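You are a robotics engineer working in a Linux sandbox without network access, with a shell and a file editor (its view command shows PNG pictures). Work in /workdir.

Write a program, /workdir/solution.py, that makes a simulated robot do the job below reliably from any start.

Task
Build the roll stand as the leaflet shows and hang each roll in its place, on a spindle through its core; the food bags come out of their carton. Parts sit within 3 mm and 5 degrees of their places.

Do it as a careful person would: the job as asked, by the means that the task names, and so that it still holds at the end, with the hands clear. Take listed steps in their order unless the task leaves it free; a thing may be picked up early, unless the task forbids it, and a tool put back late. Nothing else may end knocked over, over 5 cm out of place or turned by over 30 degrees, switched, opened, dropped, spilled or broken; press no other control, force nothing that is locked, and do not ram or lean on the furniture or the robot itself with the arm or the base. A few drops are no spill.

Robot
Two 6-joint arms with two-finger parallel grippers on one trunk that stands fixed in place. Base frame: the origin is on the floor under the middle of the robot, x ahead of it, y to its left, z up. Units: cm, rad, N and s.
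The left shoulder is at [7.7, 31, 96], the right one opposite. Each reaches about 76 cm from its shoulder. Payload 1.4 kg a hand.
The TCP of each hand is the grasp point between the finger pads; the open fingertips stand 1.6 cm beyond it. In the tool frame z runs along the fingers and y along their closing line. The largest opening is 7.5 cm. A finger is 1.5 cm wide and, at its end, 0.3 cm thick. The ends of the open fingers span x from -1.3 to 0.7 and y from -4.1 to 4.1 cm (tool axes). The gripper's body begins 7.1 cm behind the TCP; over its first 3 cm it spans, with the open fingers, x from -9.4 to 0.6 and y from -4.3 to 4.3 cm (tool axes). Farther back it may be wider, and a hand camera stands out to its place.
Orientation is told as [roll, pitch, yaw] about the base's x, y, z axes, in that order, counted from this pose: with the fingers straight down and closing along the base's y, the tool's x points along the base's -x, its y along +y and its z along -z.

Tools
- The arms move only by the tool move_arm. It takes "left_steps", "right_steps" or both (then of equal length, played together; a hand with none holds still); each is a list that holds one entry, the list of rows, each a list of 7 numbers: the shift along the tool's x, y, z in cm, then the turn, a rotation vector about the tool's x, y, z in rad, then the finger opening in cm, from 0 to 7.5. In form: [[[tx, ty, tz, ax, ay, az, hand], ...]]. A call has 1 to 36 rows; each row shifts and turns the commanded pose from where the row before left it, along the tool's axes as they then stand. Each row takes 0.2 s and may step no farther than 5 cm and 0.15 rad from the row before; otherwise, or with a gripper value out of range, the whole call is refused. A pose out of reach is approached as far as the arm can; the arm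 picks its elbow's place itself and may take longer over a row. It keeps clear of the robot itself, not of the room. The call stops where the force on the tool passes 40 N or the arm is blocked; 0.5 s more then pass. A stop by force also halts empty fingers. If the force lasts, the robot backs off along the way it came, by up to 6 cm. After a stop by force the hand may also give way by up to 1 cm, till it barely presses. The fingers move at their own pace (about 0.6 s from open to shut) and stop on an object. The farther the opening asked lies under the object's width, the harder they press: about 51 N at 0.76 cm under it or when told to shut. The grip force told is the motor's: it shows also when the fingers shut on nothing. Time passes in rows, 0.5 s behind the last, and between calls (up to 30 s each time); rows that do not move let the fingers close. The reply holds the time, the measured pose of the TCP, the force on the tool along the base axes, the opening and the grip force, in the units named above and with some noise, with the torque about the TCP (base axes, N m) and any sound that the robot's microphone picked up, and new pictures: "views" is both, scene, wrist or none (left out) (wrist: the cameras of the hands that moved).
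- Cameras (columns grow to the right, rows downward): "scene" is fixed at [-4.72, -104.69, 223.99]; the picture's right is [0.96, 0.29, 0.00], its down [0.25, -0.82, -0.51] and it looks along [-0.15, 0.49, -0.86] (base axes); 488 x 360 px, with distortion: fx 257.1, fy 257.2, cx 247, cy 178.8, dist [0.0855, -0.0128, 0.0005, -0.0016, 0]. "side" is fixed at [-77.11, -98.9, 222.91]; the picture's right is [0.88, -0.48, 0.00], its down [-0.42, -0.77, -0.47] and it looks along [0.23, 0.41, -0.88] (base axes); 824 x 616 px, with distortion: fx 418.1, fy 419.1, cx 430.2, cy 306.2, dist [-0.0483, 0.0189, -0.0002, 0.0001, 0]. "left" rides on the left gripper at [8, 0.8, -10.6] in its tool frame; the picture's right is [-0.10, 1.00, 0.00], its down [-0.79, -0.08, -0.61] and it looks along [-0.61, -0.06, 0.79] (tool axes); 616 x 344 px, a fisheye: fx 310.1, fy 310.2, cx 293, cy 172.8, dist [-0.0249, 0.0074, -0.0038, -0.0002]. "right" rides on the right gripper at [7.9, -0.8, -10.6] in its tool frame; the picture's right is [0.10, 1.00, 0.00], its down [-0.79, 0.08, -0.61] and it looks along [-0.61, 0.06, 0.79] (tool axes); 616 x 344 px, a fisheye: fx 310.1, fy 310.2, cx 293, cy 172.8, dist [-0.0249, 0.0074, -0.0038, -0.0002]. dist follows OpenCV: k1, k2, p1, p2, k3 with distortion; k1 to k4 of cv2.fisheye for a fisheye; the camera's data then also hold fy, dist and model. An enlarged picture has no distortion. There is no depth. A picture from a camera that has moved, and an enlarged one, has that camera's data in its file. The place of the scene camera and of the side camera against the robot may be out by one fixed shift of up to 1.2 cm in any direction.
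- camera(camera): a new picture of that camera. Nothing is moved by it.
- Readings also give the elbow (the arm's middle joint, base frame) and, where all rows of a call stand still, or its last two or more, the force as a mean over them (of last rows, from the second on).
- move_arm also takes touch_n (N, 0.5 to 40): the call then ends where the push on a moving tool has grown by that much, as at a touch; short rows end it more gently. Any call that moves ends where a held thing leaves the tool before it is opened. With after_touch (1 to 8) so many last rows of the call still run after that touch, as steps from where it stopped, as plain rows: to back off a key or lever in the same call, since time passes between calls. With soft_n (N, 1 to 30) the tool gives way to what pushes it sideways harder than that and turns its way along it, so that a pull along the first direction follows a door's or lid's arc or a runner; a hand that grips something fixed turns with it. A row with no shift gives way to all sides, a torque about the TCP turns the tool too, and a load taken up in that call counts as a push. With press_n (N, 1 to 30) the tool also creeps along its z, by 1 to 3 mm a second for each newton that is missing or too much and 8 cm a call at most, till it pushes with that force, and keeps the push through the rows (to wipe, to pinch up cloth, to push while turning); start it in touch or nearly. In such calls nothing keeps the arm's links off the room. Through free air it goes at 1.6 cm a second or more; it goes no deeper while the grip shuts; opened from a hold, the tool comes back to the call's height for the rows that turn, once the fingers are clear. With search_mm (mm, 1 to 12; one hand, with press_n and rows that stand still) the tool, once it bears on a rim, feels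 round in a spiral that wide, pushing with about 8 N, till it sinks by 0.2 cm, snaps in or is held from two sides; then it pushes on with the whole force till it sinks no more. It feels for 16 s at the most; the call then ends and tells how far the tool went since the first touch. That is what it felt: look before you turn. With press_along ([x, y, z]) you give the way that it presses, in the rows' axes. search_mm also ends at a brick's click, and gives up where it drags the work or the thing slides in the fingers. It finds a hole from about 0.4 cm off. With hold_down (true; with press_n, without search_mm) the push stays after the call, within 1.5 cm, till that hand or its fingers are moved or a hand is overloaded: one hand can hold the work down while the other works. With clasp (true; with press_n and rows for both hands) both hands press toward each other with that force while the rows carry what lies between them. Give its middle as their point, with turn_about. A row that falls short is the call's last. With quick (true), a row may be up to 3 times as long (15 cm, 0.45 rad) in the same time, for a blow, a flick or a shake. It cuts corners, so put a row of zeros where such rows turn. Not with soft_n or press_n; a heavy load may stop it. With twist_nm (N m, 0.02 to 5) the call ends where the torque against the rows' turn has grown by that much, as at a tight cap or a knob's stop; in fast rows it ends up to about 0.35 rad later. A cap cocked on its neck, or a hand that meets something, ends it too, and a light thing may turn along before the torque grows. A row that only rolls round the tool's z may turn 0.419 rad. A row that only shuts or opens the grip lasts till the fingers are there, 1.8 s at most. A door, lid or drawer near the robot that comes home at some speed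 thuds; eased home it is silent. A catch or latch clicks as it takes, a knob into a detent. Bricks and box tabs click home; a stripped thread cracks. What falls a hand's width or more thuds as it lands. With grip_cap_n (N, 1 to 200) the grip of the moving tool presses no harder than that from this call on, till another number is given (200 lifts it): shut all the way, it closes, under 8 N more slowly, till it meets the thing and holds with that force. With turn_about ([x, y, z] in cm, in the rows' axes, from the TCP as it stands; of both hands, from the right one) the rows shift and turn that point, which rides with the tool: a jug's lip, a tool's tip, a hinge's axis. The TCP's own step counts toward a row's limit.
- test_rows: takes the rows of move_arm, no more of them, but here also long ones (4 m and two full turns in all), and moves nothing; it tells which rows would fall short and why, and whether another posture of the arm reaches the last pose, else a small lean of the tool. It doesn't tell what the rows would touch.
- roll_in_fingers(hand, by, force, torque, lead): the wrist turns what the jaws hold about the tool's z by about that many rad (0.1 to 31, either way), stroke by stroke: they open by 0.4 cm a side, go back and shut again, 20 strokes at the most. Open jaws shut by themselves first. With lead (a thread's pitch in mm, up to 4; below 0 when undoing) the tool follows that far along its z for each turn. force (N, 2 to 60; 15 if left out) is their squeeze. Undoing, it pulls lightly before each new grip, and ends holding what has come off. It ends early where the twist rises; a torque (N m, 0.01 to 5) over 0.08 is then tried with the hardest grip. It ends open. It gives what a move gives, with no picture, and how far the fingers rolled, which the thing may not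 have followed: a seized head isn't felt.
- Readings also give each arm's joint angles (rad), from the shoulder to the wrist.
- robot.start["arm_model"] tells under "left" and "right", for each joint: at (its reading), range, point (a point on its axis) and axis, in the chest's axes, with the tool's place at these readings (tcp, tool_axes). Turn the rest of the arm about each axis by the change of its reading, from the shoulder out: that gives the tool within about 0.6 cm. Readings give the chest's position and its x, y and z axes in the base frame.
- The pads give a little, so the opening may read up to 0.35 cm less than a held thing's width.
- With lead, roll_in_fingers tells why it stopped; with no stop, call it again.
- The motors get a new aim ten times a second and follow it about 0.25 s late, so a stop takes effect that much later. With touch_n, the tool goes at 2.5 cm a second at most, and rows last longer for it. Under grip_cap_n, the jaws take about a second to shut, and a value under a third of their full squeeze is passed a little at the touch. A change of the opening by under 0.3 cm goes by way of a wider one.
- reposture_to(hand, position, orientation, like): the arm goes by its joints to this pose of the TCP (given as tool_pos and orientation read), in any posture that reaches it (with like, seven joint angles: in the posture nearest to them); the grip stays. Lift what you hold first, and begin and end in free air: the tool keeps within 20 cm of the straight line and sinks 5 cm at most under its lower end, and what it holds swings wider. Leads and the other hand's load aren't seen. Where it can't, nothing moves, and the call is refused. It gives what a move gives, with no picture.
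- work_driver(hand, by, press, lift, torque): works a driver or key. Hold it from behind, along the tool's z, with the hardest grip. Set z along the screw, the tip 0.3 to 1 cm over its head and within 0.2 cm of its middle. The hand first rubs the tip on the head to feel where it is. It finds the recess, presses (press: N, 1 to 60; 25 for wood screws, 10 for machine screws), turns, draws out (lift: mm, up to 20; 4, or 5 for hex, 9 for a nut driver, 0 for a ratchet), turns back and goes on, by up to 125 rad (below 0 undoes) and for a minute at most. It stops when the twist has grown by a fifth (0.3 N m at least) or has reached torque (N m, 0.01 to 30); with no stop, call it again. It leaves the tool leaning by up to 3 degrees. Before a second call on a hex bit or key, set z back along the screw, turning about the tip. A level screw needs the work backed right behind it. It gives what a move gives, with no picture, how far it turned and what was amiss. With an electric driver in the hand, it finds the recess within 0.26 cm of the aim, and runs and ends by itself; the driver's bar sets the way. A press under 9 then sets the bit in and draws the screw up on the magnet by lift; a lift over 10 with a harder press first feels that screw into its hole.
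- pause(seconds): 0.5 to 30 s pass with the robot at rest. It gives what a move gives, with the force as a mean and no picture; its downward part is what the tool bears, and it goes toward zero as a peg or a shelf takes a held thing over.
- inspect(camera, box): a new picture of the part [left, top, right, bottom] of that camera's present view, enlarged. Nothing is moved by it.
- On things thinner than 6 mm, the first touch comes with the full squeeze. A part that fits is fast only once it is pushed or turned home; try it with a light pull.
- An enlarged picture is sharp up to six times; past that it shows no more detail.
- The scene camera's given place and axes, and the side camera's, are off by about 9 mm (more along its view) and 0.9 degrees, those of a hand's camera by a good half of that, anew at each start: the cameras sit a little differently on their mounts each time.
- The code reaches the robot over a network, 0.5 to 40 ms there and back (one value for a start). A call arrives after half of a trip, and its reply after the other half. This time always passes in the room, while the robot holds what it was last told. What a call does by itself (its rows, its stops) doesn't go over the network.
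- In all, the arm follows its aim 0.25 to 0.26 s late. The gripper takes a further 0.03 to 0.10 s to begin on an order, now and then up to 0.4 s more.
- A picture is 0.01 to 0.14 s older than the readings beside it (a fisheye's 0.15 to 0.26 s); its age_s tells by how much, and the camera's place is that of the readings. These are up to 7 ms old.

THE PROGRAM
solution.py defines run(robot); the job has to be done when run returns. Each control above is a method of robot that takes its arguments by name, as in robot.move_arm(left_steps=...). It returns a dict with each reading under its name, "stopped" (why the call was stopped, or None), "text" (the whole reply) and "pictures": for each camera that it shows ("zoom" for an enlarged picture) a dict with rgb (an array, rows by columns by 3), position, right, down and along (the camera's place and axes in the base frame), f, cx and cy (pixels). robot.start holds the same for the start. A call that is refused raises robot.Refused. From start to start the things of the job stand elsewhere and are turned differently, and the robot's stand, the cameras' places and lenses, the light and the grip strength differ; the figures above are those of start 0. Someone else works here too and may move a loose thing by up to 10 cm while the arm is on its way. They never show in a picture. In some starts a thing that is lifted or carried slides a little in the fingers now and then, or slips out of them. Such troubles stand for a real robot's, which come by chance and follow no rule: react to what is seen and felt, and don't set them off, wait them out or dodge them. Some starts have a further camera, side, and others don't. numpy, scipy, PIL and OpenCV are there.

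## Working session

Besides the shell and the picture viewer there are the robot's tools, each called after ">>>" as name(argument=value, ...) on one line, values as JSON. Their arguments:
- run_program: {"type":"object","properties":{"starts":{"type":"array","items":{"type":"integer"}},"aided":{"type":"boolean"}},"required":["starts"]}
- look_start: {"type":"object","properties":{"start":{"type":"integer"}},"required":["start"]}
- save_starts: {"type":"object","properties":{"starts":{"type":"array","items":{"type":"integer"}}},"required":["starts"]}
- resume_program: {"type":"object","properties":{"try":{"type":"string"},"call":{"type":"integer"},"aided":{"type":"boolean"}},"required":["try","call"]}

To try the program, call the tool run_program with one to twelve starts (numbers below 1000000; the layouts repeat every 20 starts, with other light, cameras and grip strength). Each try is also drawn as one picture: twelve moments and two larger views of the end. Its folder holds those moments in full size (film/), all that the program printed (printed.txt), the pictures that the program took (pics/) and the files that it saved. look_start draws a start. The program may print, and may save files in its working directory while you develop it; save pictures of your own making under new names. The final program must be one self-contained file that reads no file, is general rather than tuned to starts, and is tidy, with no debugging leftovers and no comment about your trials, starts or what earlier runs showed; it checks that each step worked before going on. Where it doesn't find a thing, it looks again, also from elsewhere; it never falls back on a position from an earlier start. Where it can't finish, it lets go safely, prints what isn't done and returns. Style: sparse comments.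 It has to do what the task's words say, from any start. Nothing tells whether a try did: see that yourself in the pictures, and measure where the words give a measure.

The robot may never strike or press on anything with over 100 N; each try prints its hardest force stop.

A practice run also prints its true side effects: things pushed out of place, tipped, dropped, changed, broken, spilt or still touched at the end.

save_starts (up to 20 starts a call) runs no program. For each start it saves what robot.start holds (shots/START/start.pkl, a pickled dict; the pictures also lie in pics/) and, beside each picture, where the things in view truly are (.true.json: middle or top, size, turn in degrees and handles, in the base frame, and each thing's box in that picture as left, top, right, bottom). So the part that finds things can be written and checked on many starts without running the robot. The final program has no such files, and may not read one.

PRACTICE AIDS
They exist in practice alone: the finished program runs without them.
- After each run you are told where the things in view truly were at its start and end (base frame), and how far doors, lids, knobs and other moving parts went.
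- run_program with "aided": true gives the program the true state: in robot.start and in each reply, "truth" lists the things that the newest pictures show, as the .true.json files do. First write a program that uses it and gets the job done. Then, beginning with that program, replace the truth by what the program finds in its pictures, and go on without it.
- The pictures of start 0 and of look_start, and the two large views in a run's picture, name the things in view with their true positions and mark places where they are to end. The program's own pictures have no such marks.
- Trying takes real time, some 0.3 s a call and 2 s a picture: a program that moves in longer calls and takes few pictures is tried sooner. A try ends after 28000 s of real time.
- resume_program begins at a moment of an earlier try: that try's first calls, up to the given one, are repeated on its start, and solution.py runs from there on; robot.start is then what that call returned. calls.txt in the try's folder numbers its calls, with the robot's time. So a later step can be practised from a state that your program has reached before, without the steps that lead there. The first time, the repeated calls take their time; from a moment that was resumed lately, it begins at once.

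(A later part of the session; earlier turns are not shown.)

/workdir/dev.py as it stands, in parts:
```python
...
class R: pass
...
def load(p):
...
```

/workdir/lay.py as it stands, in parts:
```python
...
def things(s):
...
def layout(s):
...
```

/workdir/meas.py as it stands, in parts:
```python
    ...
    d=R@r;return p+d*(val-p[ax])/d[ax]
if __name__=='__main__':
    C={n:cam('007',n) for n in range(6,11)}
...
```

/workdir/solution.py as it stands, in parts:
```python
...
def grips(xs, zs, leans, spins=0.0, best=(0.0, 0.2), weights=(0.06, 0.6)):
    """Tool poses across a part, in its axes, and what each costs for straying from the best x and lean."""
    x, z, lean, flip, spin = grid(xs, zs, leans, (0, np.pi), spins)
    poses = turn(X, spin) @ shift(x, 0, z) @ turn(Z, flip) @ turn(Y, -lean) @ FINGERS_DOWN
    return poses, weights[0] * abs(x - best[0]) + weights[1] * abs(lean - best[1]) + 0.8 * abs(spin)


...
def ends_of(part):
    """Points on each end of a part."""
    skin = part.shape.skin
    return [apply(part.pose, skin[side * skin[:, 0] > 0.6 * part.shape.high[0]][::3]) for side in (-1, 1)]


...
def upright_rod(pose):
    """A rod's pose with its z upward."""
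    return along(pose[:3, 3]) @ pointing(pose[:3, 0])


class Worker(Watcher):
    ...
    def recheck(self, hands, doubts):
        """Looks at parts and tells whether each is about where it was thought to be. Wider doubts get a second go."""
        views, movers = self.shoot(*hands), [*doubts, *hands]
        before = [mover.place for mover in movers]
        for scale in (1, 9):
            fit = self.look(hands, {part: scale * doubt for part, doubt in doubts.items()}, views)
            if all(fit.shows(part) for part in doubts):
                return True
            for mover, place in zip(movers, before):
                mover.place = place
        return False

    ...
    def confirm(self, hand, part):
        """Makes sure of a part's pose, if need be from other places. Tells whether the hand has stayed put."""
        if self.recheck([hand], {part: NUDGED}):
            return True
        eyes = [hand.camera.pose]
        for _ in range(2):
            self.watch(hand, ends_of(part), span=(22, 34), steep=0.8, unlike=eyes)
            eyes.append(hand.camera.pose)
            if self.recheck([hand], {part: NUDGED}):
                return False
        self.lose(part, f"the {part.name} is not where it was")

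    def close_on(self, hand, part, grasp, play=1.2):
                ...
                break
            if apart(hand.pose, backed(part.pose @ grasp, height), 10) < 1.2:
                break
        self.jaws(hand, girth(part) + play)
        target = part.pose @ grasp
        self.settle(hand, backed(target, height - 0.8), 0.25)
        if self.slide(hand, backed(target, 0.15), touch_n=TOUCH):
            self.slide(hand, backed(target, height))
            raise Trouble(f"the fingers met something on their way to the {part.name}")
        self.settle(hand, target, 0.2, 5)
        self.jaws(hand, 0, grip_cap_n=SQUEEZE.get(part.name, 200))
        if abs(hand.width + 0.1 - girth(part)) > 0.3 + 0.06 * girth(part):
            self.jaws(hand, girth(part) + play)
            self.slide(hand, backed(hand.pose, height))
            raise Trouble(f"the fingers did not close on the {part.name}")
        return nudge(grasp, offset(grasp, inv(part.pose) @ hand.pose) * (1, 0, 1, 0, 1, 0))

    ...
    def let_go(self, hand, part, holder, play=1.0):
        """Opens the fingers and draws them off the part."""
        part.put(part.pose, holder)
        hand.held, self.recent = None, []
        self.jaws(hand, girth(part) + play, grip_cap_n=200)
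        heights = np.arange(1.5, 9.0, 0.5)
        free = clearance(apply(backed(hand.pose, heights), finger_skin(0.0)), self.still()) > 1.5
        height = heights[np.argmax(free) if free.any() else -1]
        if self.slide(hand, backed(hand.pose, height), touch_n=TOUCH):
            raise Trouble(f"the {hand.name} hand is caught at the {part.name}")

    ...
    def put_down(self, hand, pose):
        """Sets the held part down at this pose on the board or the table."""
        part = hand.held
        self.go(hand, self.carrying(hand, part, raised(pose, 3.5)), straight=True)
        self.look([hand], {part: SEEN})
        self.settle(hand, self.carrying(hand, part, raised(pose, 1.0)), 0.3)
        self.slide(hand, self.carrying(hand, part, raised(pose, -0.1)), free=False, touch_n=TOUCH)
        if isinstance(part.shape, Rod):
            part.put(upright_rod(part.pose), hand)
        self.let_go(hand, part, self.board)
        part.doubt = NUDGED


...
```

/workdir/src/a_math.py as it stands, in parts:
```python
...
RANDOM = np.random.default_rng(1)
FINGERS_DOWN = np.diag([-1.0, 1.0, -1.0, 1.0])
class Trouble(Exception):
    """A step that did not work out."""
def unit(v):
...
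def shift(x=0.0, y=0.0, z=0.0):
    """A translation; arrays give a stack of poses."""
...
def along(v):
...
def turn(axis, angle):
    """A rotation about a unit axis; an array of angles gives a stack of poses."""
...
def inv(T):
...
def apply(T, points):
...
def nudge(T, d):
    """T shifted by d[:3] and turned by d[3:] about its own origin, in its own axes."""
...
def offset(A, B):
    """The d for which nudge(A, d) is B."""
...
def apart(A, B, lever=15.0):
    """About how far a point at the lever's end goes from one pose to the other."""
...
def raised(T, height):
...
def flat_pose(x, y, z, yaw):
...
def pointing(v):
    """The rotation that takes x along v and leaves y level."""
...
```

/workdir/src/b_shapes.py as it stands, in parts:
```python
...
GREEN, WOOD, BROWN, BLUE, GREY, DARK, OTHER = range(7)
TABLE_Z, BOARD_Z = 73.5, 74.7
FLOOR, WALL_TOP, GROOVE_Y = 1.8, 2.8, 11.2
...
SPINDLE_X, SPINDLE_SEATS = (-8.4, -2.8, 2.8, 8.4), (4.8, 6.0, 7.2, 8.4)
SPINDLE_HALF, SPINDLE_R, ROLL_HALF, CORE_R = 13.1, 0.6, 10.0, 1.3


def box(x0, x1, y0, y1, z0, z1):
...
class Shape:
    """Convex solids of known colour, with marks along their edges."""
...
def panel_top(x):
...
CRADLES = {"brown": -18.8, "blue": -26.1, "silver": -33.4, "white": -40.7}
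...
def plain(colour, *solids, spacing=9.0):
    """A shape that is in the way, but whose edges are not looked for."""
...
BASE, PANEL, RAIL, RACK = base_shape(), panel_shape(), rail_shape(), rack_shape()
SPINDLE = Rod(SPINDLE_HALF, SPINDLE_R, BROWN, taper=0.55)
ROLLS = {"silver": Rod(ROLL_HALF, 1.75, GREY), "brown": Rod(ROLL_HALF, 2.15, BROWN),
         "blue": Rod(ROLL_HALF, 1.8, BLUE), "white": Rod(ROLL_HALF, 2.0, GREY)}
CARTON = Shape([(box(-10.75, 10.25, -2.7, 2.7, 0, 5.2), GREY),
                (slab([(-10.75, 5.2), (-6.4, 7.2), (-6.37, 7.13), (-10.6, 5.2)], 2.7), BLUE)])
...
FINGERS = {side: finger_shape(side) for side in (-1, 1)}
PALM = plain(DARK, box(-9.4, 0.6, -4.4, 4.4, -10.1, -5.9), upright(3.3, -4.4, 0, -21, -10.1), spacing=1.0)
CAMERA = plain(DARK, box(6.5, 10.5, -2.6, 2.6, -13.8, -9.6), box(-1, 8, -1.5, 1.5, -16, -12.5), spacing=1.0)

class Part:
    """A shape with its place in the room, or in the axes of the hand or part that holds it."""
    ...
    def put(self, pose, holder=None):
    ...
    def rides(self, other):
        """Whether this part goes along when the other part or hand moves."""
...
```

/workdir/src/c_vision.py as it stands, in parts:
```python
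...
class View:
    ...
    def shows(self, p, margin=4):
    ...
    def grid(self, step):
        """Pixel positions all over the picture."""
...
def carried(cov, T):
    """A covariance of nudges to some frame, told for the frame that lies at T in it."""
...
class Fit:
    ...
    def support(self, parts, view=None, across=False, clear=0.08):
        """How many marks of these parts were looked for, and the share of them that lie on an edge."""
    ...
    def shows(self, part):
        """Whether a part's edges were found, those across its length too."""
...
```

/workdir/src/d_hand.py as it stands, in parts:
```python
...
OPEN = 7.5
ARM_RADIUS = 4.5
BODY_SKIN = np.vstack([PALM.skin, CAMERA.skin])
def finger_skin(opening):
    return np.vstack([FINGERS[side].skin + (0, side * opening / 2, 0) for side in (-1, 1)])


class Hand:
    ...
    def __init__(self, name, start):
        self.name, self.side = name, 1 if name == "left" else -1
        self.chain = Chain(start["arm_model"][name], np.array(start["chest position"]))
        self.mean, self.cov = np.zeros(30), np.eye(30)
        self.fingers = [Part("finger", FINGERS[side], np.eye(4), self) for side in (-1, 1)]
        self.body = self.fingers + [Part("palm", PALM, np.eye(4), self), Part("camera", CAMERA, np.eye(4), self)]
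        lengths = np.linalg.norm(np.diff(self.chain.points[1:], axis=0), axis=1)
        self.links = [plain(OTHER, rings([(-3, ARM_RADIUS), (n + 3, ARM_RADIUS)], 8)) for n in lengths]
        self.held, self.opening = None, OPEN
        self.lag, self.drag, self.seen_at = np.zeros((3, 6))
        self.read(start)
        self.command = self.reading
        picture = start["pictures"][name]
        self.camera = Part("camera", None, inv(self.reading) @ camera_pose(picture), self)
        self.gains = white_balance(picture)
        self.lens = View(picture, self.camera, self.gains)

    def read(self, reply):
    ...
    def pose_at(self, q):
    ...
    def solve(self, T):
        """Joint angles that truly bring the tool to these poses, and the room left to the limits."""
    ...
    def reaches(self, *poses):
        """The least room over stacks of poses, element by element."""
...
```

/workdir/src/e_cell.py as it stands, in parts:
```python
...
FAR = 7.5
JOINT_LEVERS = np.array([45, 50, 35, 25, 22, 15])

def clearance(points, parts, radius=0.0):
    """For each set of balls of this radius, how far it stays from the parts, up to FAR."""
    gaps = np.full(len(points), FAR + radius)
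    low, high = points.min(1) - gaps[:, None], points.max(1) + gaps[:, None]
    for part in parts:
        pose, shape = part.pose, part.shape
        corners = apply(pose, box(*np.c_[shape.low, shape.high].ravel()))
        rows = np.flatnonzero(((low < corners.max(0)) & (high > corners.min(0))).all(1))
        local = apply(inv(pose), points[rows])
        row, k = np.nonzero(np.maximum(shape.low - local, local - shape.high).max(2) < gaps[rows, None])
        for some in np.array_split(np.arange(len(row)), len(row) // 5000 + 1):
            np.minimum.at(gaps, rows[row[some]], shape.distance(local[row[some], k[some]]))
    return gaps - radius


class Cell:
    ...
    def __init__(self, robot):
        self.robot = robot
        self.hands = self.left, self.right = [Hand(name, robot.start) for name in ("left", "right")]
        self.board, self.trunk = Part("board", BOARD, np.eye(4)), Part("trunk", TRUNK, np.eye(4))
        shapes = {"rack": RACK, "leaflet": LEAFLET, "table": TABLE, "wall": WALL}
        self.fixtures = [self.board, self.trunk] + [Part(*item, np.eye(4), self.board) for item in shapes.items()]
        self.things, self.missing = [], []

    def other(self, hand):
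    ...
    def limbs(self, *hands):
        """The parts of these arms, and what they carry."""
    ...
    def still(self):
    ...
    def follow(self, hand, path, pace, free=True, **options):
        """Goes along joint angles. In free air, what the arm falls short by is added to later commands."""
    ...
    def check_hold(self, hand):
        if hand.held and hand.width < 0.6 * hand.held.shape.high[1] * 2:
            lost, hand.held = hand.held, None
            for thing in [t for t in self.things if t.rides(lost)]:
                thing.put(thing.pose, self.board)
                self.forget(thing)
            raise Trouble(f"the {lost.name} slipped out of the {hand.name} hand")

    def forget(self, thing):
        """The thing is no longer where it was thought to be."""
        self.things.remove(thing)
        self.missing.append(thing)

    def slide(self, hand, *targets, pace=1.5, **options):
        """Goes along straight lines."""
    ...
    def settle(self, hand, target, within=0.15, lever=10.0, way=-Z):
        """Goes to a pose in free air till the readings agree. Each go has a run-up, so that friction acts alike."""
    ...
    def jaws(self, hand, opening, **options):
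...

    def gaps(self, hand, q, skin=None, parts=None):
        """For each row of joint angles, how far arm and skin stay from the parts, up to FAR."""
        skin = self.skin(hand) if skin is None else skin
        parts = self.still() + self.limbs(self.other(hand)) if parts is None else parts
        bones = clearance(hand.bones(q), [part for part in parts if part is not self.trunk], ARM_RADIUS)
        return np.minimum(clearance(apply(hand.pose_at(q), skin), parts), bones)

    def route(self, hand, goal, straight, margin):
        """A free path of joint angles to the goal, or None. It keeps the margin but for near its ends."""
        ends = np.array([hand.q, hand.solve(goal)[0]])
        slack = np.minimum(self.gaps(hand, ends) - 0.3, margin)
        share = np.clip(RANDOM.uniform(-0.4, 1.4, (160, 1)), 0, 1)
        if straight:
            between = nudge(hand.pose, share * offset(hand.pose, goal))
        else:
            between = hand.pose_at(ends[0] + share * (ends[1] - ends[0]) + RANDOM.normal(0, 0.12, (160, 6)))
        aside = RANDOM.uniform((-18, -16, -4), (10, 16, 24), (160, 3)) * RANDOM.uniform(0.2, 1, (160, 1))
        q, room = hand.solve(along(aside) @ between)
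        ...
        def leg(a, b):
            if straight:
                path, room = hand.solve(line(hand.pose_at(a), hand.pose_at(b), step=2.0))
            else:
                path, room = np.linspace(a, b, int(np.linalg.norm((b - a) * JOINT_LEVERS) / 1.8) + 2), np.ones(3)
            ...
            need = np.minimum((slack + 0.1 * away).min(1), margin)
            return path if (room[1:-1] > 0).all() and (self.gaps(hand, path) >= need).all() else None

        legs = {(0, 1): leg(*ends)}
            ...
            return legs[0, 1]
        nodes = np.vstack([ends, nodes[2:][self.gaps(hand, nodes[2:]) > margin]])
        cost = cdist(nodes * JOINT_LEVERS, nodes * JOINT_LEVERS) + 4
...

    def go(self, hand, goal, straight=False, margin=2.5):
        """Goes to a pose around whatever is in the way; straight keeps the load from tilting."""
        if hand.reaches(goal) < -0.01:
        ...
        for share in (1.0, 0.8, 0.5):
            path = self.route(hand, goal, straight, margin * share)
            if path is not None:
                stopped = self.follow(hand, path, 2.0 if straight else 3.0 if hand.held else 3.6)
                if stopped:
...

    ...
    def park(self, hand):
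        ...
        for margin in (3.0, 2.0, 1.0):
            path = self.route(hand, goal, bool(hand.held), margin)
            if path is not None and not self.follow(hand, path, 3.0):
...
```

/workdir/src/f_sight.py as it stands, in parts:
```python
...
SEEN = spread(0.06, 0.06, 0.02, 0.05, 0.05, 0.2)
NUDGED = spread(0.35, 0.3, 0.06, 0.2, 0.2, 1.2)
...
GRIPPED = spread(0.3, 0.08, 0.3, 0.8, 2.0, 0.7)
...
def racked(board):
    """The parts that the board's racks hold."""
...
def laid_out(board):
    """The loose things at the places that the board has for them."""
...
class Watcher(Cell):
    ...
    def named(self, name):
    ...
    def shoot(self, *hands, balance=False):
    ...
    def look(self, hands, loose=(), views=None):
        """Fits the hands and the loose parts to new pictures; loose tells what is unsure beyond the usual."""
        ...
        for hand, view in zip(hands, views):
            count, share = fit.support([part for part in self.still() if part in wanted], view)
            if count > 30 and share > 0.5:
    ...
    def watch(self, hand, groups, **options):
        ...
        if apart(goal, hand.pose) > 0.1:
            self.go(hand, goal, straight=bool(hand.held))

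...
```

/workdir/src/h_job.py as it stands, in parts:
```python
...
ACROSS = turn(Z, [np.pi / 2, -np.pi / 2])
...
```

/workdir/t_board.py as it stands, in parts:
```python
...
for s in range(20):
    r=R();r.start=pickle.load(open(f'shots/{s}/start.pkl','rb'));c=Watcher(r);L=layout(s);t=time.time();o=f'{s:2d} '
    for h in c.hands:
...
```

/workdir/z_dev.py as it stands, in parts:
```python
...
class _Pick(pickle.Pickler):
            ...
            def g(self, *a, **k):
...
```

View /workdir/v/a.png

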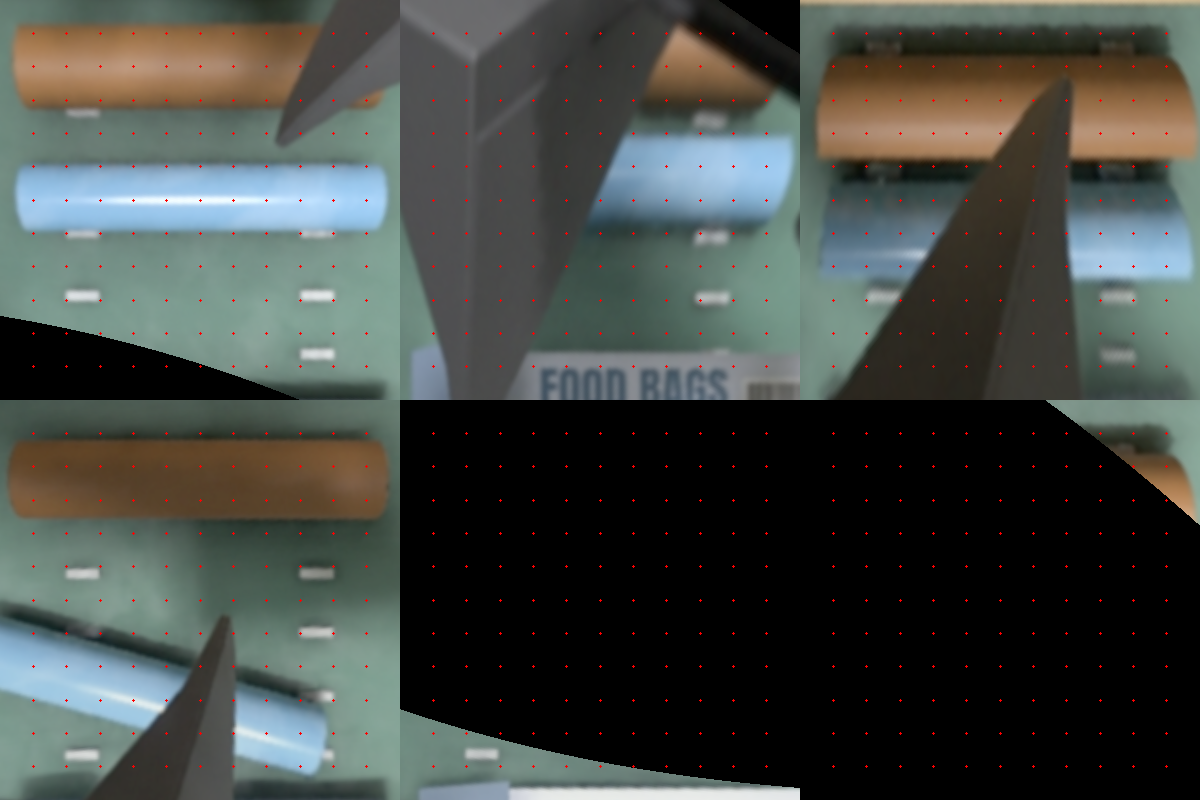

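```bash
cd /workdir
cp -r src src_ctx4 && python3 - <<'E'
import re
p='src/b_shapes.py';s=open(p).read()
s=s.replace('''CARTON = Shape(''','''CHOCKS = plain(GREY, *[box(x - 1, x + 1, -0.25, 0.25, 0, 0.5) + (0, CRADLES[name] + side * ROLLS[name].radius, 0)
                       for name in ("brown", "blue", "silver") for x in (-7, 7) for side in (-1, 1)])
CARTON = Shape(''')
s=s.replace('''SPINDLE_HALF, SPINDLE_R, ROLL_HALF, CORE_R = 13.1, 0.6, 10.0, 1.3
''','''SPINDLE_HALF, SPINDLE_R, ROLL_HALF, CORE_R = 13.1, 0.6, 10.0, 1.3
CORE_PLAY = CORE_R - SPINDLE_R
''')
s=s.replace('''CAMERA = plain(DARK, box(6.5, 10.5, -2.6, 2.6, -13.8, -9.6),''','''CAMERA = plain(DARK, box(6.5, 10.3, -2.3, 2.3, -13.8, -9.6),''')
open(p,'w').write(s)
p='src/d_hand.py';s=open(p).read()
s=s.replace('''    return np.vstack([FINGERS[side].skin + (0, side * opening / 2, 0) for side in (-1, 1)])''','''    half = np.asarray(opening)[..., None, None] / 2 * Y
    return np.concatenate([FINGERS[side].skin + side * half for side in (-1, 1)], -2)''')
s=s.replace("self.held, self.opening = None, OPEN","self.held, self.girth, self.opening = None, 0.0, OPEN")
open(p,'w').write(s)
p='src/e_cell.py';s=open(p).read()
s=s.replace('''shapes = {"rack": RACK, "leaflet"''','''shapes = {"rack": RACK, "chocks": CHOCKS, "leaflet"''')
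s=s.replace('''        if hand.held and hand.width < 0.6 * hand.held.shape.high[1] * 2:
            lost, hand.held = hand.held, None
            for thing in [t for t in self.things if t.rides(lost)]:
                thing.put(thing.pose, self.board)
                self.forget(thing)
            raise Trouble(f"the {lost.name} slipped out of the {hand.name} hand")

    def forget(self, thing):
        """The thing is no longer where it was thought to be."""
        self.things.remove(thing)
        self.missing.append(thing)
''','''        if hand.held and hand.width < 0.5 * hand.girth:
            part, hand.held = hand.held, None
            self.forget(part)
            raise Trouble(f"the {part.name} slipped out of the {hand.name} hand")

    def forget(self, part):
        """The part, and what goes with it, is no longer where it was thought to be."""
        for thing in [t for t in self.things if t.rides(part)]:
            thing.put(thing.pose, self.board)
            self.things.remove(thing)
            self.missing.append(thing)

    def contents(self, part):
        return [thing for thing in self.things if thing.holder is part]
''')
s=s.replace('''    def route(self, hand, goal, straight, margin):
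        """A free path of joint angles to the goal, or None. It keeps the margin but for near its ends."""
''','''    def level(self, hand):
        """Whether something lies loose in the hand's load, so that it must not tilt."""
        return bool(hand.held and self.contents(hand.held))

    def route(self, hand, goal, margin):
        """A free path of joint angles to the goal, or None. It keeps the margin but for near its ends."""
        straight = self.level(hand)
''')
s=s.replace('''    def go(self, hand, goal, straight=False, margin=2.5):
        """Goes to a pose around whatever is in the way; straight keeps the load from tilting."""''','''    def go(self, hand, goal, margin=2.5):
        """Goes to a pose around whatever is in the way."""''')
s=s.replace("self.route(hand, goal, straight, margin * share)","self.route(hand, goal, margin * share)")
s=s.replace("2.0 if straight else 3.0 if hand.held else 3.6","2.0 if self.level(hand) else 2.6 if hand.held else 3.6")
s=s.replace("self.route(hand, goal, bool(hand.held), margin)","self.route(hand, goal, margin)")
open(p,'w').write(s)
p='src/f_sight.py';s=open(p).read()
s=s.replace("self.go(hand, goal, straight=bool(hand.held))","self.go(hand, goal)")
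s=s.replace('''    def forget(self, thing):
        super().forget(thing)''','''    def forget(self, part):
        super().forget(part)''')
s=s.replace("count, share = fit.support([part for part in self.still() if part in wanted], view)","count, share = fit.support([part for part in wanted if not part.rides(hand)], view)")
open(p,'w').write(s)
E
cat > src/g_skills.py <<'E'


# ---------------------------------------------------------------- handling

TOUCH = 22
SQUEEZE = {"carton": 14, **dict.fromkeys(ROLLS, 35)}
LEANS = np.arange(-0.2, 0.91, 0.1)
EDGEWAYS = (-np.pi / 2, np.pi / 2)


def grips(xs, zs, leans, spins=0.0, best=(0.0, 0.2), weights=(0.06, 0.6)):
    """Tool poses across a part, in its axes, and what each costs for straying from the best x and lean."""
    x, z, lean, flip, spin = grid(xs, zs, leans, (0, np.pi), spins)
    poses = turn(X, spin) @ shift(x, 0, z) @ turn(Z, flip) @ turn(Y, -lean) @ FINGERS_DOWN
    cost = weights[0] * abs(x - best[0]) + weights[1] * abs(lean - best[1]) + 0.4 * (z - z.min()) + 0.6 * abs(spin)
    return poses, cost


def usual_grips(part):
    if part.shape is PANEL:
        poses, cost = grips((-10.3, -6.5, -5.6, -4.7, -1.2, 0, 1.2, 4.7, 5.6), 0, LEANS, best=(1.5, 0.3))
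        return shift(z=panel_top(poses[:, 0, 3]) - 2.4) @ poses, cost
    if part.shape is RAIL:
        faces = grips(np.arange(-9, 9.1, 1.5), 2.1, LEANS)
        edges = grips(np.arange(-1.2, 1.3, 0.3), 0.2, (-0.1, 0, 0.1, 0.2), EDGEWAYS, best=(0, 0))
        return np.vstack([faces[0], shift(z=1.6) @ edges[0]]), np.r_[faces[1], edges[1]]
    if part.shape is CARTON:
        return grips(np.arange(-4, 4.1, 1), 3.4, LEANS, best=(-3, 0.2))
    if part.shape is SPINDLE:
        return grips(np.arange(-8, 8.1, 2), (0.5, 1.15), LEANS)
    return grips(np.arange(-8, 8.1, 1), 0.5, LEANS[:9], (-0.4, 0, 0.4), best=(0, 0.35), weights=(0.08, 0.8))


def girth(part, grasps):
    """The part's width between the pads."""
    edgeways = (abs(grasps[..., 2, 1]) > 0.7) & (not isinstance(part.shape, Rod))
    return np.where(edgeways, part.shape.high[2], 2 * part.shape.high[1])


def backed(grasps, distance):
    """Grips drawn straight off the part."""
    away = unit(np.cross(grasps[..., :3, 1], X))
    away *= -np.sign((away * grasps[..., :3, 2]).sum(-1, keepdims=True))
    return along(away * np.asarray(distance)[..., None]) @ grasps


def ends_of(part):
    """Points on each end of a part."""
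    skin = part.shape.skin
    return [apply(part.pose, skin[side * skin[:, 0] > 0.6 * part.shape.high[0]][::3]) for side in (-1, 1)]


def in_fingers(part):
    return carried(GRIPPED, part.place)


def upright_rod(pose):
    """A rod's pose with its z upward."""
    return along(pose[:3, 3]) @ pointing(pose[:3, 0])


class Worker(Watcher):
    """Picks things up, passes them from hand to hand and puts them down."""

    def around(self, part):
        return [other for other in self.still() if not other.rides(part)]

    def ease(self, hand, part, places, grasps):
        """How well the hand gets at the part with each grip at each place: 1 is well, 0 is not at all."""
        places, grasps = np.broadcast_arrays(places, grasps)
        tools = places @ grasps
        ease = np.minimum(hand.reaches(tools, raised(tools, 5), places @ backed(grasps, 5)) / 0.12, 1)
        k = ease > 0
        if k.any():
            fingers = apply(tools[k], finger_skin(np.minimum(girth(part, grasps[k]) + 1.0, OPEN)))
            ease[k] = np.minimum(ease[k], clearance(fingers, self.around(part), far=0.4) / 0.4)
            k = ease > 0
        if k.any():
            ease[k] = np.minimum(ease[k], (self.gaps(hand, hand.solve(tools[k])[0], BODY_SKIN, self.around(part), 2.2) - 0.4) / 1.8)
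        return ease

    def rate(self, hand, part, options, stages, enough=1):
        """The merit of each grip, up to 2; at least the best few are worked out. At each stage one pose has to serve."""
        grasps, cost = options
        room = np.min([hand.reaches(stage[:, None] @ grasps).max(0) for stage in stages], axis=0)
        hope = np.where(room > 0.01, 2 * np.minimum(room / 0.12, 1) - cost, -np.inf)
        order = np.argsort(-hope)[:np.isfinite(hope).sum()]
        merit = np.full(len(cost), -np.inf)
        for some in (order[k:k + 30] for k in range(0, len(order), 30)):
            if (merit > hope[some[0]]).sum() >= enough:
                break
            ease = np.minimum(clearance(apply(grasps[some], BODY_SKIN), [Part("", part.shape, shift())], far=1.4) - 0.4, 1)
            for stage in stages:
                k = ease > 0.12
                ease[k] = np.minimum(ease[k], self.ease(hand, part, stage[:, None], grasps[some[k]]).max(0))
            merit[some] = np.where(ease > 0.12, 2 * ease - cost[some], -np.inf)
        return merit

    def choose(self, hand, part, options, stages):
        """The merit of the best grip, and that grip."""
        merit = self.rate(hand, part, options, stages)
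        return merit.max(), options[0][merit.argmax()]

    def recheck(self, hands, doubts):
        """Looks at parts and tells whether each is about where it was thought to be. Wider doubts get a second go."""
        views, movers = self.shoot(*hands), [*doubts, *hands]
        before = [mover.place for mover in movers]
        for scale in (1, 9):
            fit = self.look(hands, {part: scale * doubt for part, doubt in doubts.items()}, views)
            if all(fit.shows(part) for part in doubts):
                return True
            for mover, place in zip(movers, before):
                mover.place = place
        return False

    def confirm(self, hand, part):
        """Makes sure of a part's pose, if need be from other places. Tells whether the hand has stayed put."""
        giver = self.other(hand)
        hands, doubts = ([hand, giver], {part: in_fingers(part)}) if giver.held is part else ([hand], {part: NUDGED})
        if part.holder in self.things:
            doubts[part.holder] = NUDGED
        if self.recheck(hands, doubts):
            return True
        eyes = [hand.camera.pose]
        for _ in range(2):
            self.watch(hand, ends_of(part), span=(22, 34), steep=0.8, unlike=eyes)
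            eyes.append(hand.camera.pose)
            if self.recheck(hands, doubts):
                return False
        if giver.held is not part:
            self.forget(part.holder if part.holder in self.things else part)
        raise Trouble(f"the {part.name} is not where it was")

    def opening_for(self, hand, part, grasp):
        """The opening that leaves the fingers as far from the part as from its neighbours."""
        plays = np.arange(1.0, 3.6, 0.5)
        openings = np.minimum(girth(part, grasp) + plays, OPEN)
        others = self.around(part) + [p for p in self.limbs(self.other(hand)) if not p.rides(part)]
        return openings[np.argmax(np.minimum(plays / 2, clearance(apply(part.pose @ grasp, finger_skin(openings)), others)))]

    def take(self, hand, part, grasp):
        """Looks at the part from just off it, comes in and shuts the fingers on it."""
        def off(distance):
            return part.pose @ backed(grasp, distance)

        self.jaws(hand, OPEN)
        gaps = np.arange(2.0, 12.0, 0.5)
        free = clearance(apply(off(gaps), finger_skin(OPEN)), self.still()) > 1.3
        gap = gaps[np.argmax(free & (clearance(apply(off(gaps), finger_skin(0.0)), [part]) > 1.3))]
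        self.go(hand, off(gap + 1))
        for _ in range(3):
            self.settle(hand, off(gap), 0.5)
            if not self.confirm(hand, part):
                self.go(hand, off(gap))
                self.look([hand], {part: SEEN})
                break
            if apart(hand.pose, off(gap), 10) < 1.2:
                break
        opening, width = self.opening_for(hand, part, grasp), girth(part, grasp)
        self.jaws(hand, opening)
        self.settle(hand, off(gap - 0.8), 0.25)
        if self.slide(hand, off(0.15), touch_n=TOUCH):
            self.slide(hand, off(gap))
            raise Trouble(f"the fingers met something on their way to the {part.name}")
        self.settle(hand, off(0), 0.2, 5, way=(off(0) - off(1))[:3, 3])
        self.jaws(hand, 0, grip_cap_n=SQUEEZE.get(part.name, 200))
        if abs(hand.width + 0.1 - width) > 0.3 + 0.06 * width:
            self.jaws(hand, opening)
            self.slide(hand, off(gap))
            raise Trouble(f"the fingers did not close on the {part.name}")
        grasp = nudge(grasp, offset(grasp, inv(part.pose) @ hand.pose) * (1, 0, 1, 0, 1, 0))
        part.holder, part.place, part.doubt = hand, inv(grasp), SEEN
        hand.held, hand.girth, self.recent = part, width, []

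    def lift(self, hand):
        """Raises the held part till it is free."""
        part, heights = hand.held, np.arange(2.5, 9.0, 0.5)
        free = clearance(apply(raised(part.pose, heights), part.shape.skin), self.still()) > 1.5
        if self.slide(hand, raised(hand.pose, heights[np.argmax(free)] + 0.5), touch_n=30):
            raise Trouble(f"the {part.name} is caught")

    def let_go(self, hand, holder):
        """Opens the fingers and draws them off the part, which stays with this holder."""
        part, hand.held, self.recent = hand.held, None, []
        grasp = inv(part.pose) @ hand.pose
        self.follow(hand, np.array([hand.q] * 2), 1.0, free=False)
        part.put(part.pose, holder)
        self.jaws(hand, self.opening_for(hand, part, grasp), grip_cap_n=200)
        poses = part.pose @ backed(grasp, np.arange(1.5, 9.0, 0.5))
        free = clearance(apply(poses, finger_skin(0.0)), self.still() + self.limbs(self.other(hand))) > 1.5
        if self.slide(hand, poses[np.argmax(free) if free.any() else 5], touch_n=TOUCH):
            raise Trouble(f"the {hand.name} hand is caught at the {part.name}")

    def carrying(self, hand, pose):
        """The tool pose that brings the held part to this pose."""
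        return pose @ inv(hand.held.pose) @ hand.pose

    def put_down(self, hand, pose):
        """Sets the held part down at this pose on the board or the table."""
        part = hand.held
        self.go(hand, self.carrying(hand, raised(pose, 3.5)))
        self.look([hand], {part: in_fingers(part)})
        self.settle(hand, self.carrying(hand, raised(pose, 1.0)), 0.3)
        self.slide(hand, self.carrying(hand, raised(pose, -0.1)), free=False, touch_n=TOUCH)
        if isinstance(part.shape, Rod):
            part.put(upright_rod(part.pose), hand)
        self.let_go(hand, self.board)
        part.doubt = NUDGED

    def meeting(self, first, second, merit):
        """A level frame in the air in which two hands can work together, and which of the given ways suits it.

        Each of first and second is a hand with its tool poses in the frame's axes: a row of them for each way.
        """
        count = 12000
        x, y, z, yaw, spin = RANDOM.uniform((26, -22, 92, -np.pi, -1.5), (52, 22, 110, np.pi, 1.5), (count, 5)).T
        frames, way = flat_pose(x, y, z, yaw) @ turn(X, spin), RANDOM.integers(len(merit), size=count)
        k, room, toil = np.arange(count), np.full(count, 0.3), np.zeros(count)
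        for hand, poses in (first, second):
            for step in range(poses.shape[1]):
                q, left = hand.solve(frames[k] @ poses[way[k], step])
                room[k] = np.minimum(room[k], left)
                toil[k] += 0.003 * np.linalg.norm((q - hand.q) * JOINT_LEVERS, axis=1) / poses.shape[1]
                toil[k] += 0.5 * (frames[k] @ poses[way[k], step])[:, 2, 2] / poses.shape[1]
                k = k[room[k] > 0.08]
        (hand, poses), (other, others) = first, second
        for i in k[np.argsort(toil[k] - merit[way[k]] - 5 * room[k])][:150]:
            ghost = hand.ghost(frames[i] @ poses[way[i], 0])
            q, others_q = hand.solve(frames[i] @ poses[way[i]])[0], other.solve(frames[i] @ others[way[i]])[0]
            if (min(self.gaps(hand, q, parts=self.still()).min(), self.gaps(other, others_q, parts=self.still()).min()) > 4
                    and self.gaps(other, others_q, BODY_SKIN, ghost).min() > 1.8):
                return frames[i], way[i]
        raise Trouble("the hands find no place to meet")

    def plan_hand_over(self, giver, part, options, goals):
        """Grips for the giver and for the other hand, which has to reach the goals, and where the part changes hands."""
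        taker = self.other(giver)
        if giver.held is part:
            gives = inv(part.place)[None], np.zeros(1)
        else:
            gives = usual_grips(part)[0], self.rate(giver, part, usual_grips(part), [part.pose[None]], np.inf)
        takes = options[0], self.rate(taker, part, options, goals, np.inf)
        i, j = grid(*(np.flatnonzero(np.isfinite(merit)) for _, merit in (gives, takes)))
        i, j = (index[np.random.default_rng(0).permutation(len(i))[:1200]] for index in (i, j))
        if not len(i):
            raise Trouble(f"the {part.name} cannot be passed to the {taker.name} hand")
        skin = np.vstack([finger_skin(OPEN), BODY_SKIN])[::2]
        gripper = [Part("", p.shape, shift(y=side * 1.5)) for p, side in zip(giver.body, (-1, 1, 0, 0))]
        gap = clearance(apply(inv(gives[0][i]) @ takes[0][j], skin), gripper, far=3.0)
        merit = np.where(gap > 1.5, gives[1][i] + takes[1][j] + 0.5 * gap, -np.inf)
        k = np.argsort(-merit)[:min(np.isfinite(merit).sum(), 25)]
        if not len(k):
            raise Trouble(f"there is no room for both hands on the {part.name}")
        gives, takes = gives[0][i[k]], takes[0][j[k]]
        pose, way = self.meeting((giver, gives[:, None]), (taker, backed(takes[:, None], (0, 7))), merit[k])
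        return gives[way], takes[way], pose

    def fetch(self, part, options, goals, takers):
        """Gets the part into one of these hands with a grip that serves at the goals, if need be by way of the other."""
        def plans():
            for taker in takers:
                try:
                    if holder in (None, self.other(taker)):
                        yield taker, *self.plan_hand_over(self.other(taker), part, options, goals)
                except Trouble:
                    continue

        holder = next((hand for hand in self.hands if hand.held is part), None)
        if holder in takers and self.choose(holder, part, (inv(part.place)[None], np.zeros(1)), goals)[0] > 0:
            return holder
        merit, grasp, hand = -np.inf, None, None
        if holder is None:
            merit, grasp, hand = max(((*self.choose(h, part, options, [part.pose[None], *goals]), h) for h in takers),
                                     key=lambda choice: choice[0])
        plan = next(plans(), None) if merit < 0.3 else None
        if plan is None:
            if np.isinf(merit):
                raise Trouble(f"no hand can bring the {part.name} to its place")
            self.take(hand, part, grasp)
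            self.lift(hand)
            return hand
        taker, first, second, pose = plan
        giver = self.other(taker)
        if holder is None:
            self.take(giver, part, first)
            self.lift(giver)
        self.go(giver, self.carrying(giver, pose))
        self.take(taker, part, second)
        self.let_go(giver, taker)
        return taker
E
python3 - <<'E'
p='/workdir/src/e_cell.py';s=open(p).read()
s=s.replace('''def clearance(points, parts, radius=0.0):
    """For each set of balls of this radius, how far it stays from the parts, up to FAR."""
    gaps = np.full(len(points), FAR + radius)''','''def clearance(points, parts, radius=0.0, far=FAR):
    """For each set of balls of this radius, how far it stays from the parts, up to far."""
    gaps = np.full(len(points), far + radius)''')
s=s.replace('''    def gaps(self, hand, q, skin=None, parts=None):
        """For each row of joint angles, how far arm and skin stay from the parts, up to FAR."""''','''    def gaps(self, hand, q, skin=None, parts=None, far=FAR):
        """For each row of joint angles, how far arm and skin stay from the parts, up to far."""''')
s=s.replace('''if part is not self.trunk], ARM_RADIUS)
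        return np.minimum(clearance(apply(hand.pose_at(q), skin), parts), bones)''','''if part is not self.trunk], ARM_RADIUS, far)
        return np.minimum(clearance(apply(hand.pose_at(q), skin), parts, far=far), bones)''')
s=s.replace("(self.gaps(hand, path) >= need).all()","(self.gaps(hand, path, far=margin + 0.1) >= need).all()")
s=s.replace("nodes[2:][self.gaps(hand, nodes[2:]) > margin]","nodes[2:][self.gaps(hand, nodes[2:], far=margin + 0.1) > margin]")
open(p,'w').write(s)
E
cat > t_reach.py <<'E'
from dev import *
import sys
def cell(s,cls=None):
    r=R();r.start=pickle.load(open(f'shots/{s}/start.pkl','rb'));c=(cls or Worker)(r);L=layout(s)
    c.board.place=flat_pose(*L['org'],BOARD_Z,L['yaw']);c.things=racked(c.board)
    by=L['byaw'];by=by-np.pi if by>np.pi/4 else by
    c.base=Part('base',BASE,None);c.base.put(flat_pose(*L['base'],BOARD_Z,by),c.board);c.things.append(c.base)
    carton=laid_out(c.board)[1];c.things.append(carton)
    for t in L['T']:
        n=t['name'];y=np.radians(t['yaw'])
        for k in ROLLS:
            if n.startswith(k) and not c.named(k):
                p=Part(k,ROLLS[k],None);p.put(flat_pose(*t['centre'],y),c.board);c.things.append(p)
                if k=='white' and np.linalg.norm(p.place[:2,3]-(-5.4,-40.7))<1.5: p.holder,p.place=carton,shift(-5.7,0,2.25)
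        if 'spindle' in n and t['centre'][2]<75: c.named('spindle')[2].put(flat_pose(*t['centre'],y),c.board)
    if not c.named('white'): c.things.append(Part('white',ROLLS['white'],shift(-5.7,0,2.25),carton))
    return c
def gs(g): 
    return f"({g[0,3]:.1f},{g[1,3]:.1f},{g[2,3]:.1f} l{np.arcsin(-g[0,2]*np.sign(g[0,0])):.1f}{'F' if g[0,0]>0 else ''})"
if __name__=='__main__':
  for s in map(int,sys.argv[1:]) if sys.argv[1:] else range(20):
    c=cell(s,Builder);t=time.time();o=f"{s:2d} {c.base.pose[:2,3].round()} ";B=c.base.pose
    for seat,p in zip(c.grooves+c.notches[::-1],c.named('panel')+c.named('rail')):
        goal=[B@seat.places];m,g=c.choose(c.left,p,usual_grips(p),[p.pose[None]]+goal)
        o+=f" | {seat.label[:5]} {m:.1f}"
        if m<0.3:
            try:
                a,b,P=c.plan_hand_over(c.left,p,usual_grips(p),goal);o+=f" HO {gs(a)}{gs(b)} m{c.choose(c.right,p,(b[None],np.zeros(1)),goal)[0]:.1f} at {P[:3,3].round()}"
            except Trouble as e: o+=' '+str(e)
        p.put(B@seat.places[0],c.base)
    print(o,f'{time.time()-t:.0f}s',flush=True)
E
python3 t_reach.py
```

```text
 0 [56.  0.]  | right 1.3 | left  1.9 | rear  -inf HO (4.5,0.0,2.1 l0.3)(-0.6,-0.2,1.6 l-0.0F) m0.3 at [33. 13. 94.] | front 2.0 1s
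 1 [43.  6.]  | right 2.0 | left  2.0 | rear  1.6 | front 2.0 0s
 2 [46. -8.]  | right -inf HO (5.6,0.0,7.6 l0.0)(-10.3,0.0,4.2 l0.9) m2.0 at [50. 17. 96.] | left  2.0 | rear  -inf HO (4.5,0.0,2.1 l0.2)(-0.6,-0.2,1.6 l-0.0F) m0.3 at [27. 20. 94.] | front 2.0 2s
 3 [52.  2.]  | right 1.4 | left  2.0 | rear  -inf HO (4.5,0.0,2.1 l0.2)(-0.6,-0.2,1.6 l-0.0F) m0.3 at [35. 13. 99.] | front 2.0 1s
 4 [43. -1.]  | right 1.7 | left  2.0 | rear  1.4 | front 2.0 0s
 5 [46.  4.]  | right 1.9 | left  2.0 | rear  -inf HO (4.5,0.0,2.1 l0.2)(-0.3,-0.2,1.6 l-0.0F) m0.3 at [27.  9. 93.] | front 2.0 1s
 6 [46.  8.]  | right 1.9 | left  2.0 | rear  -inf HO (4.5,0.0,2.1 l0.2)(-0.6,-0.2,1.6 l-0.0F) m0.3 at [31. 11. 98.] | front 2.0 1s
 7 [ 52. -14.]  | right -inf there is no room for both hands on the panel | left  1.8 | rear  -inf HO (4.5,0.0,2.1 l0.2)(-0.6,-0.2,1.6 l-0.0F) m0.3 at [32.  4. 93.] | front 1.8 1s
 8 [48. -3.]  | right 1.4 | left  2.0 | rear  -inf HO (4.5,0.0,2.1 l0.1)(-0.3,-0.2,1.6 l-0.0F) m0.3 at [32.  3. 97.] | front 2.0 1s
 9 [35. 11.]  | right 2.0 | left  2.0 | rear  2.0 | front 2.0 0s
10 [ 41. -13.]  | right -inf HO (-6.5,0.0,5.0 l0.9)(4.7,0.0,7.4 l-0.1) m0.9 at [46. -3. 94.] | left  2.0 | rear  0.7 | front 2.0 4s
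11 [51. 11.]  | right 1.9 | left  2.0 | rear  -inf the rail cannot be passed to the right hand | front 2.0 0s
12 [46. 12.]  | right 2.0 | left  2.0 | rear  -inf HO (4.5,0.0,2.1 l0.0)(-0.3,-0.2,1.6 l-0.0F) m0.3 at [ 29.   4. 101.] | front 2.0 1s
13 [52.  2.]  | right 1.4 | left  2.0 | rear  -inf HO (4.5,0.0,2.1 l0.2)(-0.6,-0.2,1.6 l-0.0F) m0.3 at [28. 11. 95.] | front 2.0 1s
14 [44. -5.]  | right 1.4 | left  2.0 | rear  -0.5 HO (-6.0,0.0,2.1 l0.4)(7.5,0.0,2.1 l0.7F) m2.0 at [32.  4. 99.] | front 2.0 1s
15 [47. -6.]  | right 2.0 | left  1.3 | rear  -inf HO (-4.5,0.0,2.1 l0.5)(7.5,0.0,2.1 l0.8F) m2.0 at [40.  6. 97.] | front 2.0 1s
16 [45. -3.]  | right 1.5 | left  2.0 | rear  -inf HO (-4.5,0.0,2.1 l0.3)(7.5,0.0,2.1 l0.9F) m1.7 at [33.  3. 98.] | front 2.0 1s
17 [54.  0.]  | right 1.4 | left  2.0 | rear  -inf HO (4.5,0.0,2.1 l0.3)(-0.6,-0.2,1.6 l-0.0F) m0.3 at [33. 16. 96.] | front 2.0 1s
18 [51.  3.]  | right 1.5 | left  2.0 | rear  -inf HO (4.5,0.0,2.1 l0.2)(-0.6,-0.2,1.6 l-0.0F) m0.3 at [36. 10. 98.] | front 2.0 1s
19 [34. -5.]  | right 1.8 | left  2.0 | rear  1.8 | front 2.0 0s
```

```bash
cd /workdir && cat > t_roll.py <<'E'
from t_reach import *
def end_grips():
    poses, cost = grips((-12.3, 12.3), (0.4,), np.arange(-0.6,0.91,0.1), best=(0, 0.6), weights=(0, 1.5))
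    behind = poses[:, 0, 3] * poses[:, 0, 0] > 0
    return poses[behind], cost[behind]
SP=turn(X,np.arange(-1.0,1.01,0.1))
for s in map(int,sys.argv[1:]) if sys.argv[1:] else range(20):
    c=cell(s,Builder);t=time.time();o=f"{s:2d} {c.base.pose[:2,3].round()} ";B=c.base.pose
    for seat,p in zip(c.grooves+c.notches[::-1],c.named('panel')+c.named('rail')): p.put(B@seat.places[0],c.base)
    for k,n,sp in zip((3,2,1,0),ROLLS,c.named('spindle')):
        m,g=c.choose(c.left,sp,end_grips(),[sp.pose[None]]);o+=f" | s{m:.1f}{gs(g)[-6:] if m>-9 else ''}"
        places=B@shift(SPINDLE_X[k],0,FLOOR+SPINDLE_SEATS[k]+0.6-0.7)@ACROSS
        r=c.named(n)[0];goal=(places[:,None]@SP).reshape(-1,4,4);st=[r.pose[None],goal]
        if r.holder.name=='carton': st.append((r.pose@shift(-16))[None]);n='C'
        m,g=c.choose(c.right,r,usual_grips(r),st)
        o+=f" {n[:2]} {m:.1f}"
        if m>-9:
            e=c.ease(c.right,r,goal,g);a=np.tile(np.arange(-1.0,1.01,0.1),2);j=np.argmax(2*e-0.5*abs(a));o+=f"x{g[0,3]:.0f}{gs(g)[-6:-1]} sp{a[j]:.1f}"
        r.put(places[0],c.base);sp.put(raised(places[0],0.7),c.base)
    print(o,f'{time.time()-t:.0f}s',flush=True)
E
python3 t_roll.py
```

```text
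 0 [56.  0.]  | s1.5 l0.9) si 2.0x0 l0.3 sp-0.7 | s2.0 l0.6) br 2.0x0 l0.4 sp-0.4 | s2.0 l0.6) bl 2.0x0 l0.3 sp-0.2 | s2.0 l0.6) C -inf 3s
 1 [43.  6.]  | s-0.5l-0.4) si 1.6x-4 l0.4 sp-0.2 | s1.1 l0.1) br 2.0x0 l0.4 sp-0.1 | s1.1l-0.0) bl 2.0x0 l0.3 sp-0.1 | s1.1l-0.0) C -inf 3s
 2 [46. -8.]  | s0.5 l0.5) si 2.0x0 l0.3 sp-0.2 | s1.6 l0.4) br 2.0x0 l0.4 sp-0.1 | s-inf bl 2.0x0 l0.3 sp-0.1 | s1.5 l0.3) C 0.2x-8 l0.3 sp-0.0 3s
 3 [52.  2.]  | s1.5 l0.9) si 2.0x0 l0.3 sp-0.6 | s2.0 l0.6) br 2.0x0 l0.4 sp-0.3 | s2.0 l0.6) bl 2.0x0 l0.3 sp-0.1 | s2.0 l0.6) C -inf 3s
 4 [43. -1.]  | s-0.1 l0.3) si 2.0x0 l0.3 sp-0.2 | s1.2 l0.1) br 2.0x0 l0.4 sp-0.1 | s1.2 l0.1) bl 2.0x0 l0.3 sp-0.1 | s1.2 l0.1) wh 0.9x-4l0.1F sp-0.0 3s
 5 [46.  4.]  | s-inf si 2.0x0 l0.3 sp-0.4 | s1.1 l0.6) br 2.0x0 l0.3 sp-0.2 | s1.8 l0.5) bl 2.0x0 l0.3 sp-0.1 | s1.8 l0.5) C -inf 3s
 6 [46.  8.]  | s0.8 l0.6) si 2.0x0 l0.3 sp-0.6 | s1.7 l0.4) br 2.0x0 l0.4 sp-0.3 | s1.7 l0.4) bl 2.0x0 l0.3 sp-0.1 | s1.7 l0.4) wh 1.2x-1 l0.1 sp-0.0 3s
 7 [ 52. -14.]  | s1.5 l0.9) si 2.0x0 l0.3 sp-0.3 | s2.0 l0.6) br 2.0x0 l0.4 sp-0.1 | s2.0 l0.6) bl 2.0x0 l0.3 sp-0.1 | s2.0 l0.6) wh 1.1x2l0.1F sp-0.0 3s
 8 [48. -3.]  | s1.5 l0.9) si 2.0x0 l0.3 sp-0.3 | s2.0 l0.6) br 2.0x0 l0.4 sp-0.1 | s2.0 l0.6) bl 2.0x0 l0.3 sp-0.1 | s2.0 l0.6) wh 1.2x0 l0.1 sp-0.0 3s
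 9 [35. 11.]  | s-0.4l-0.4) si 2.0x0 l0.3 sp-0.3 | s0.8l-0.2) br 2.0x0 l0.4 sp-0.1 | s0.8l-0.2) bl 1.9x1 l0.3 sp-0.1 | s0.8l-0.2) C -inf 3s
10 [ 41. -13.]  | s-0.8l-0.3) si 2.0x0 l0.3 sp-0.2 | s1.1l-0.0) br 2.0x0 l0.4 sp-0.1 | s1.1l-0.0) bl 2.0x0l0.3F sp0.1 | s1.1l-0.0) wh 1.2x0l0.1F sp-0.0 4s
11 [51. 11.]  | s1.5 l0.9) si 1.9x-1 l0.3 sp-0.8 | s2.0 l0.6) br 2.0x0 l0.4 sp-0.5 | s2.0 l0.6) bl 2.0x0 l0.3 sp-0.4 | s2.0 l0.6) wh 0.6x-8 l0.1 sp-0.0 4s
12 [46. 12.]  | s1.1 l0.7) si 1.5x3-0.0F sp0.9 | s2.0 l0.6) br 2.0x0 l0.4 sp-0.4 | s2.0 l0.6) bl 2.0x0 l0.3 sp-0.3 | s2.0 l0.6) C -inf 3s
13 [52.  2.]  | s1.5 l0.9) si 2.0x0 l0.3 sp-0.6 | s2.0 l0.6) br 2.0x0 l0.4 sp-0.3 | s2.0 l0.6) bl 2.0x0 l0.3 sp-0.1 | s2.0 l0.6) wh 1.2x0l0.1F sp-0.0 3s
14 [44. -5.]  | s-0.2 l0.1) si 1.7x-3l0.3F sp0.2 | s2.0 l0.6) br 1.7x-2 l0.5 sp-0.1 | s2.0 l0.6) bl 2.0x0 l0.3 sp-0.1 | s2.0 l0.6) C -inf 4s
15 [47. -6.]  | s-inf si 2.0x0 l0.3 sp-0.2 | s2.0 l0.6) br 1.9x-1 l0.4 sp-0.1 | s-inf bl 2.0x0 l0.3 sp-0.1 | s2.0 l0.6) C 0.2x-8 l0.3 sp-0.0 4s
16 [45. -3.]  | s0.5 l0.5) si 2.0x0l0.3F sp0.2 | s1.5 l0.3) br 2.0x0 l0.4 sp-0.1 | s1.5 l0.3) bl 2.0x0 l0.3 sp-0.1 | s1.5 l0.3) C -inf 3s
17 [54.  0.]  | s1.5 l0.9) si 1.7x-3 l0.4 sp-0.5 | s2.0 l0.6) br 2.0x0 l0.4 sp-0.3 | s2.0 l0.6) bl 1.9x1l0.3F sp0.1 | s2.0 l0.6) wh 0.9x2l0.2F sp-0.0 4s
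18 [51.  3.]  | s1.5 l0.9) si 2.0x0 l0.3 sp-0.6 | s2.0 l0.6) br 2.0x0 l0.4 sp-0.3 | s2.0 l0.6) bl 2.0x0 l0.3 sp-0.1 | s2.0 l0.6) C -inf 3s
19 [34. -5.]  | s-0.9l-0.3) si 1.3x0 l0.0 sp-0.2 | s0.8l-0.2) br 2.0x0 l0.4 sp-0.1 | s0.8l-0.2) bl 2.0x0 l0.3 sp-0.1 | s0.8l-0.2) wh 0.8x0-0.0F sp-0.0 4s
```

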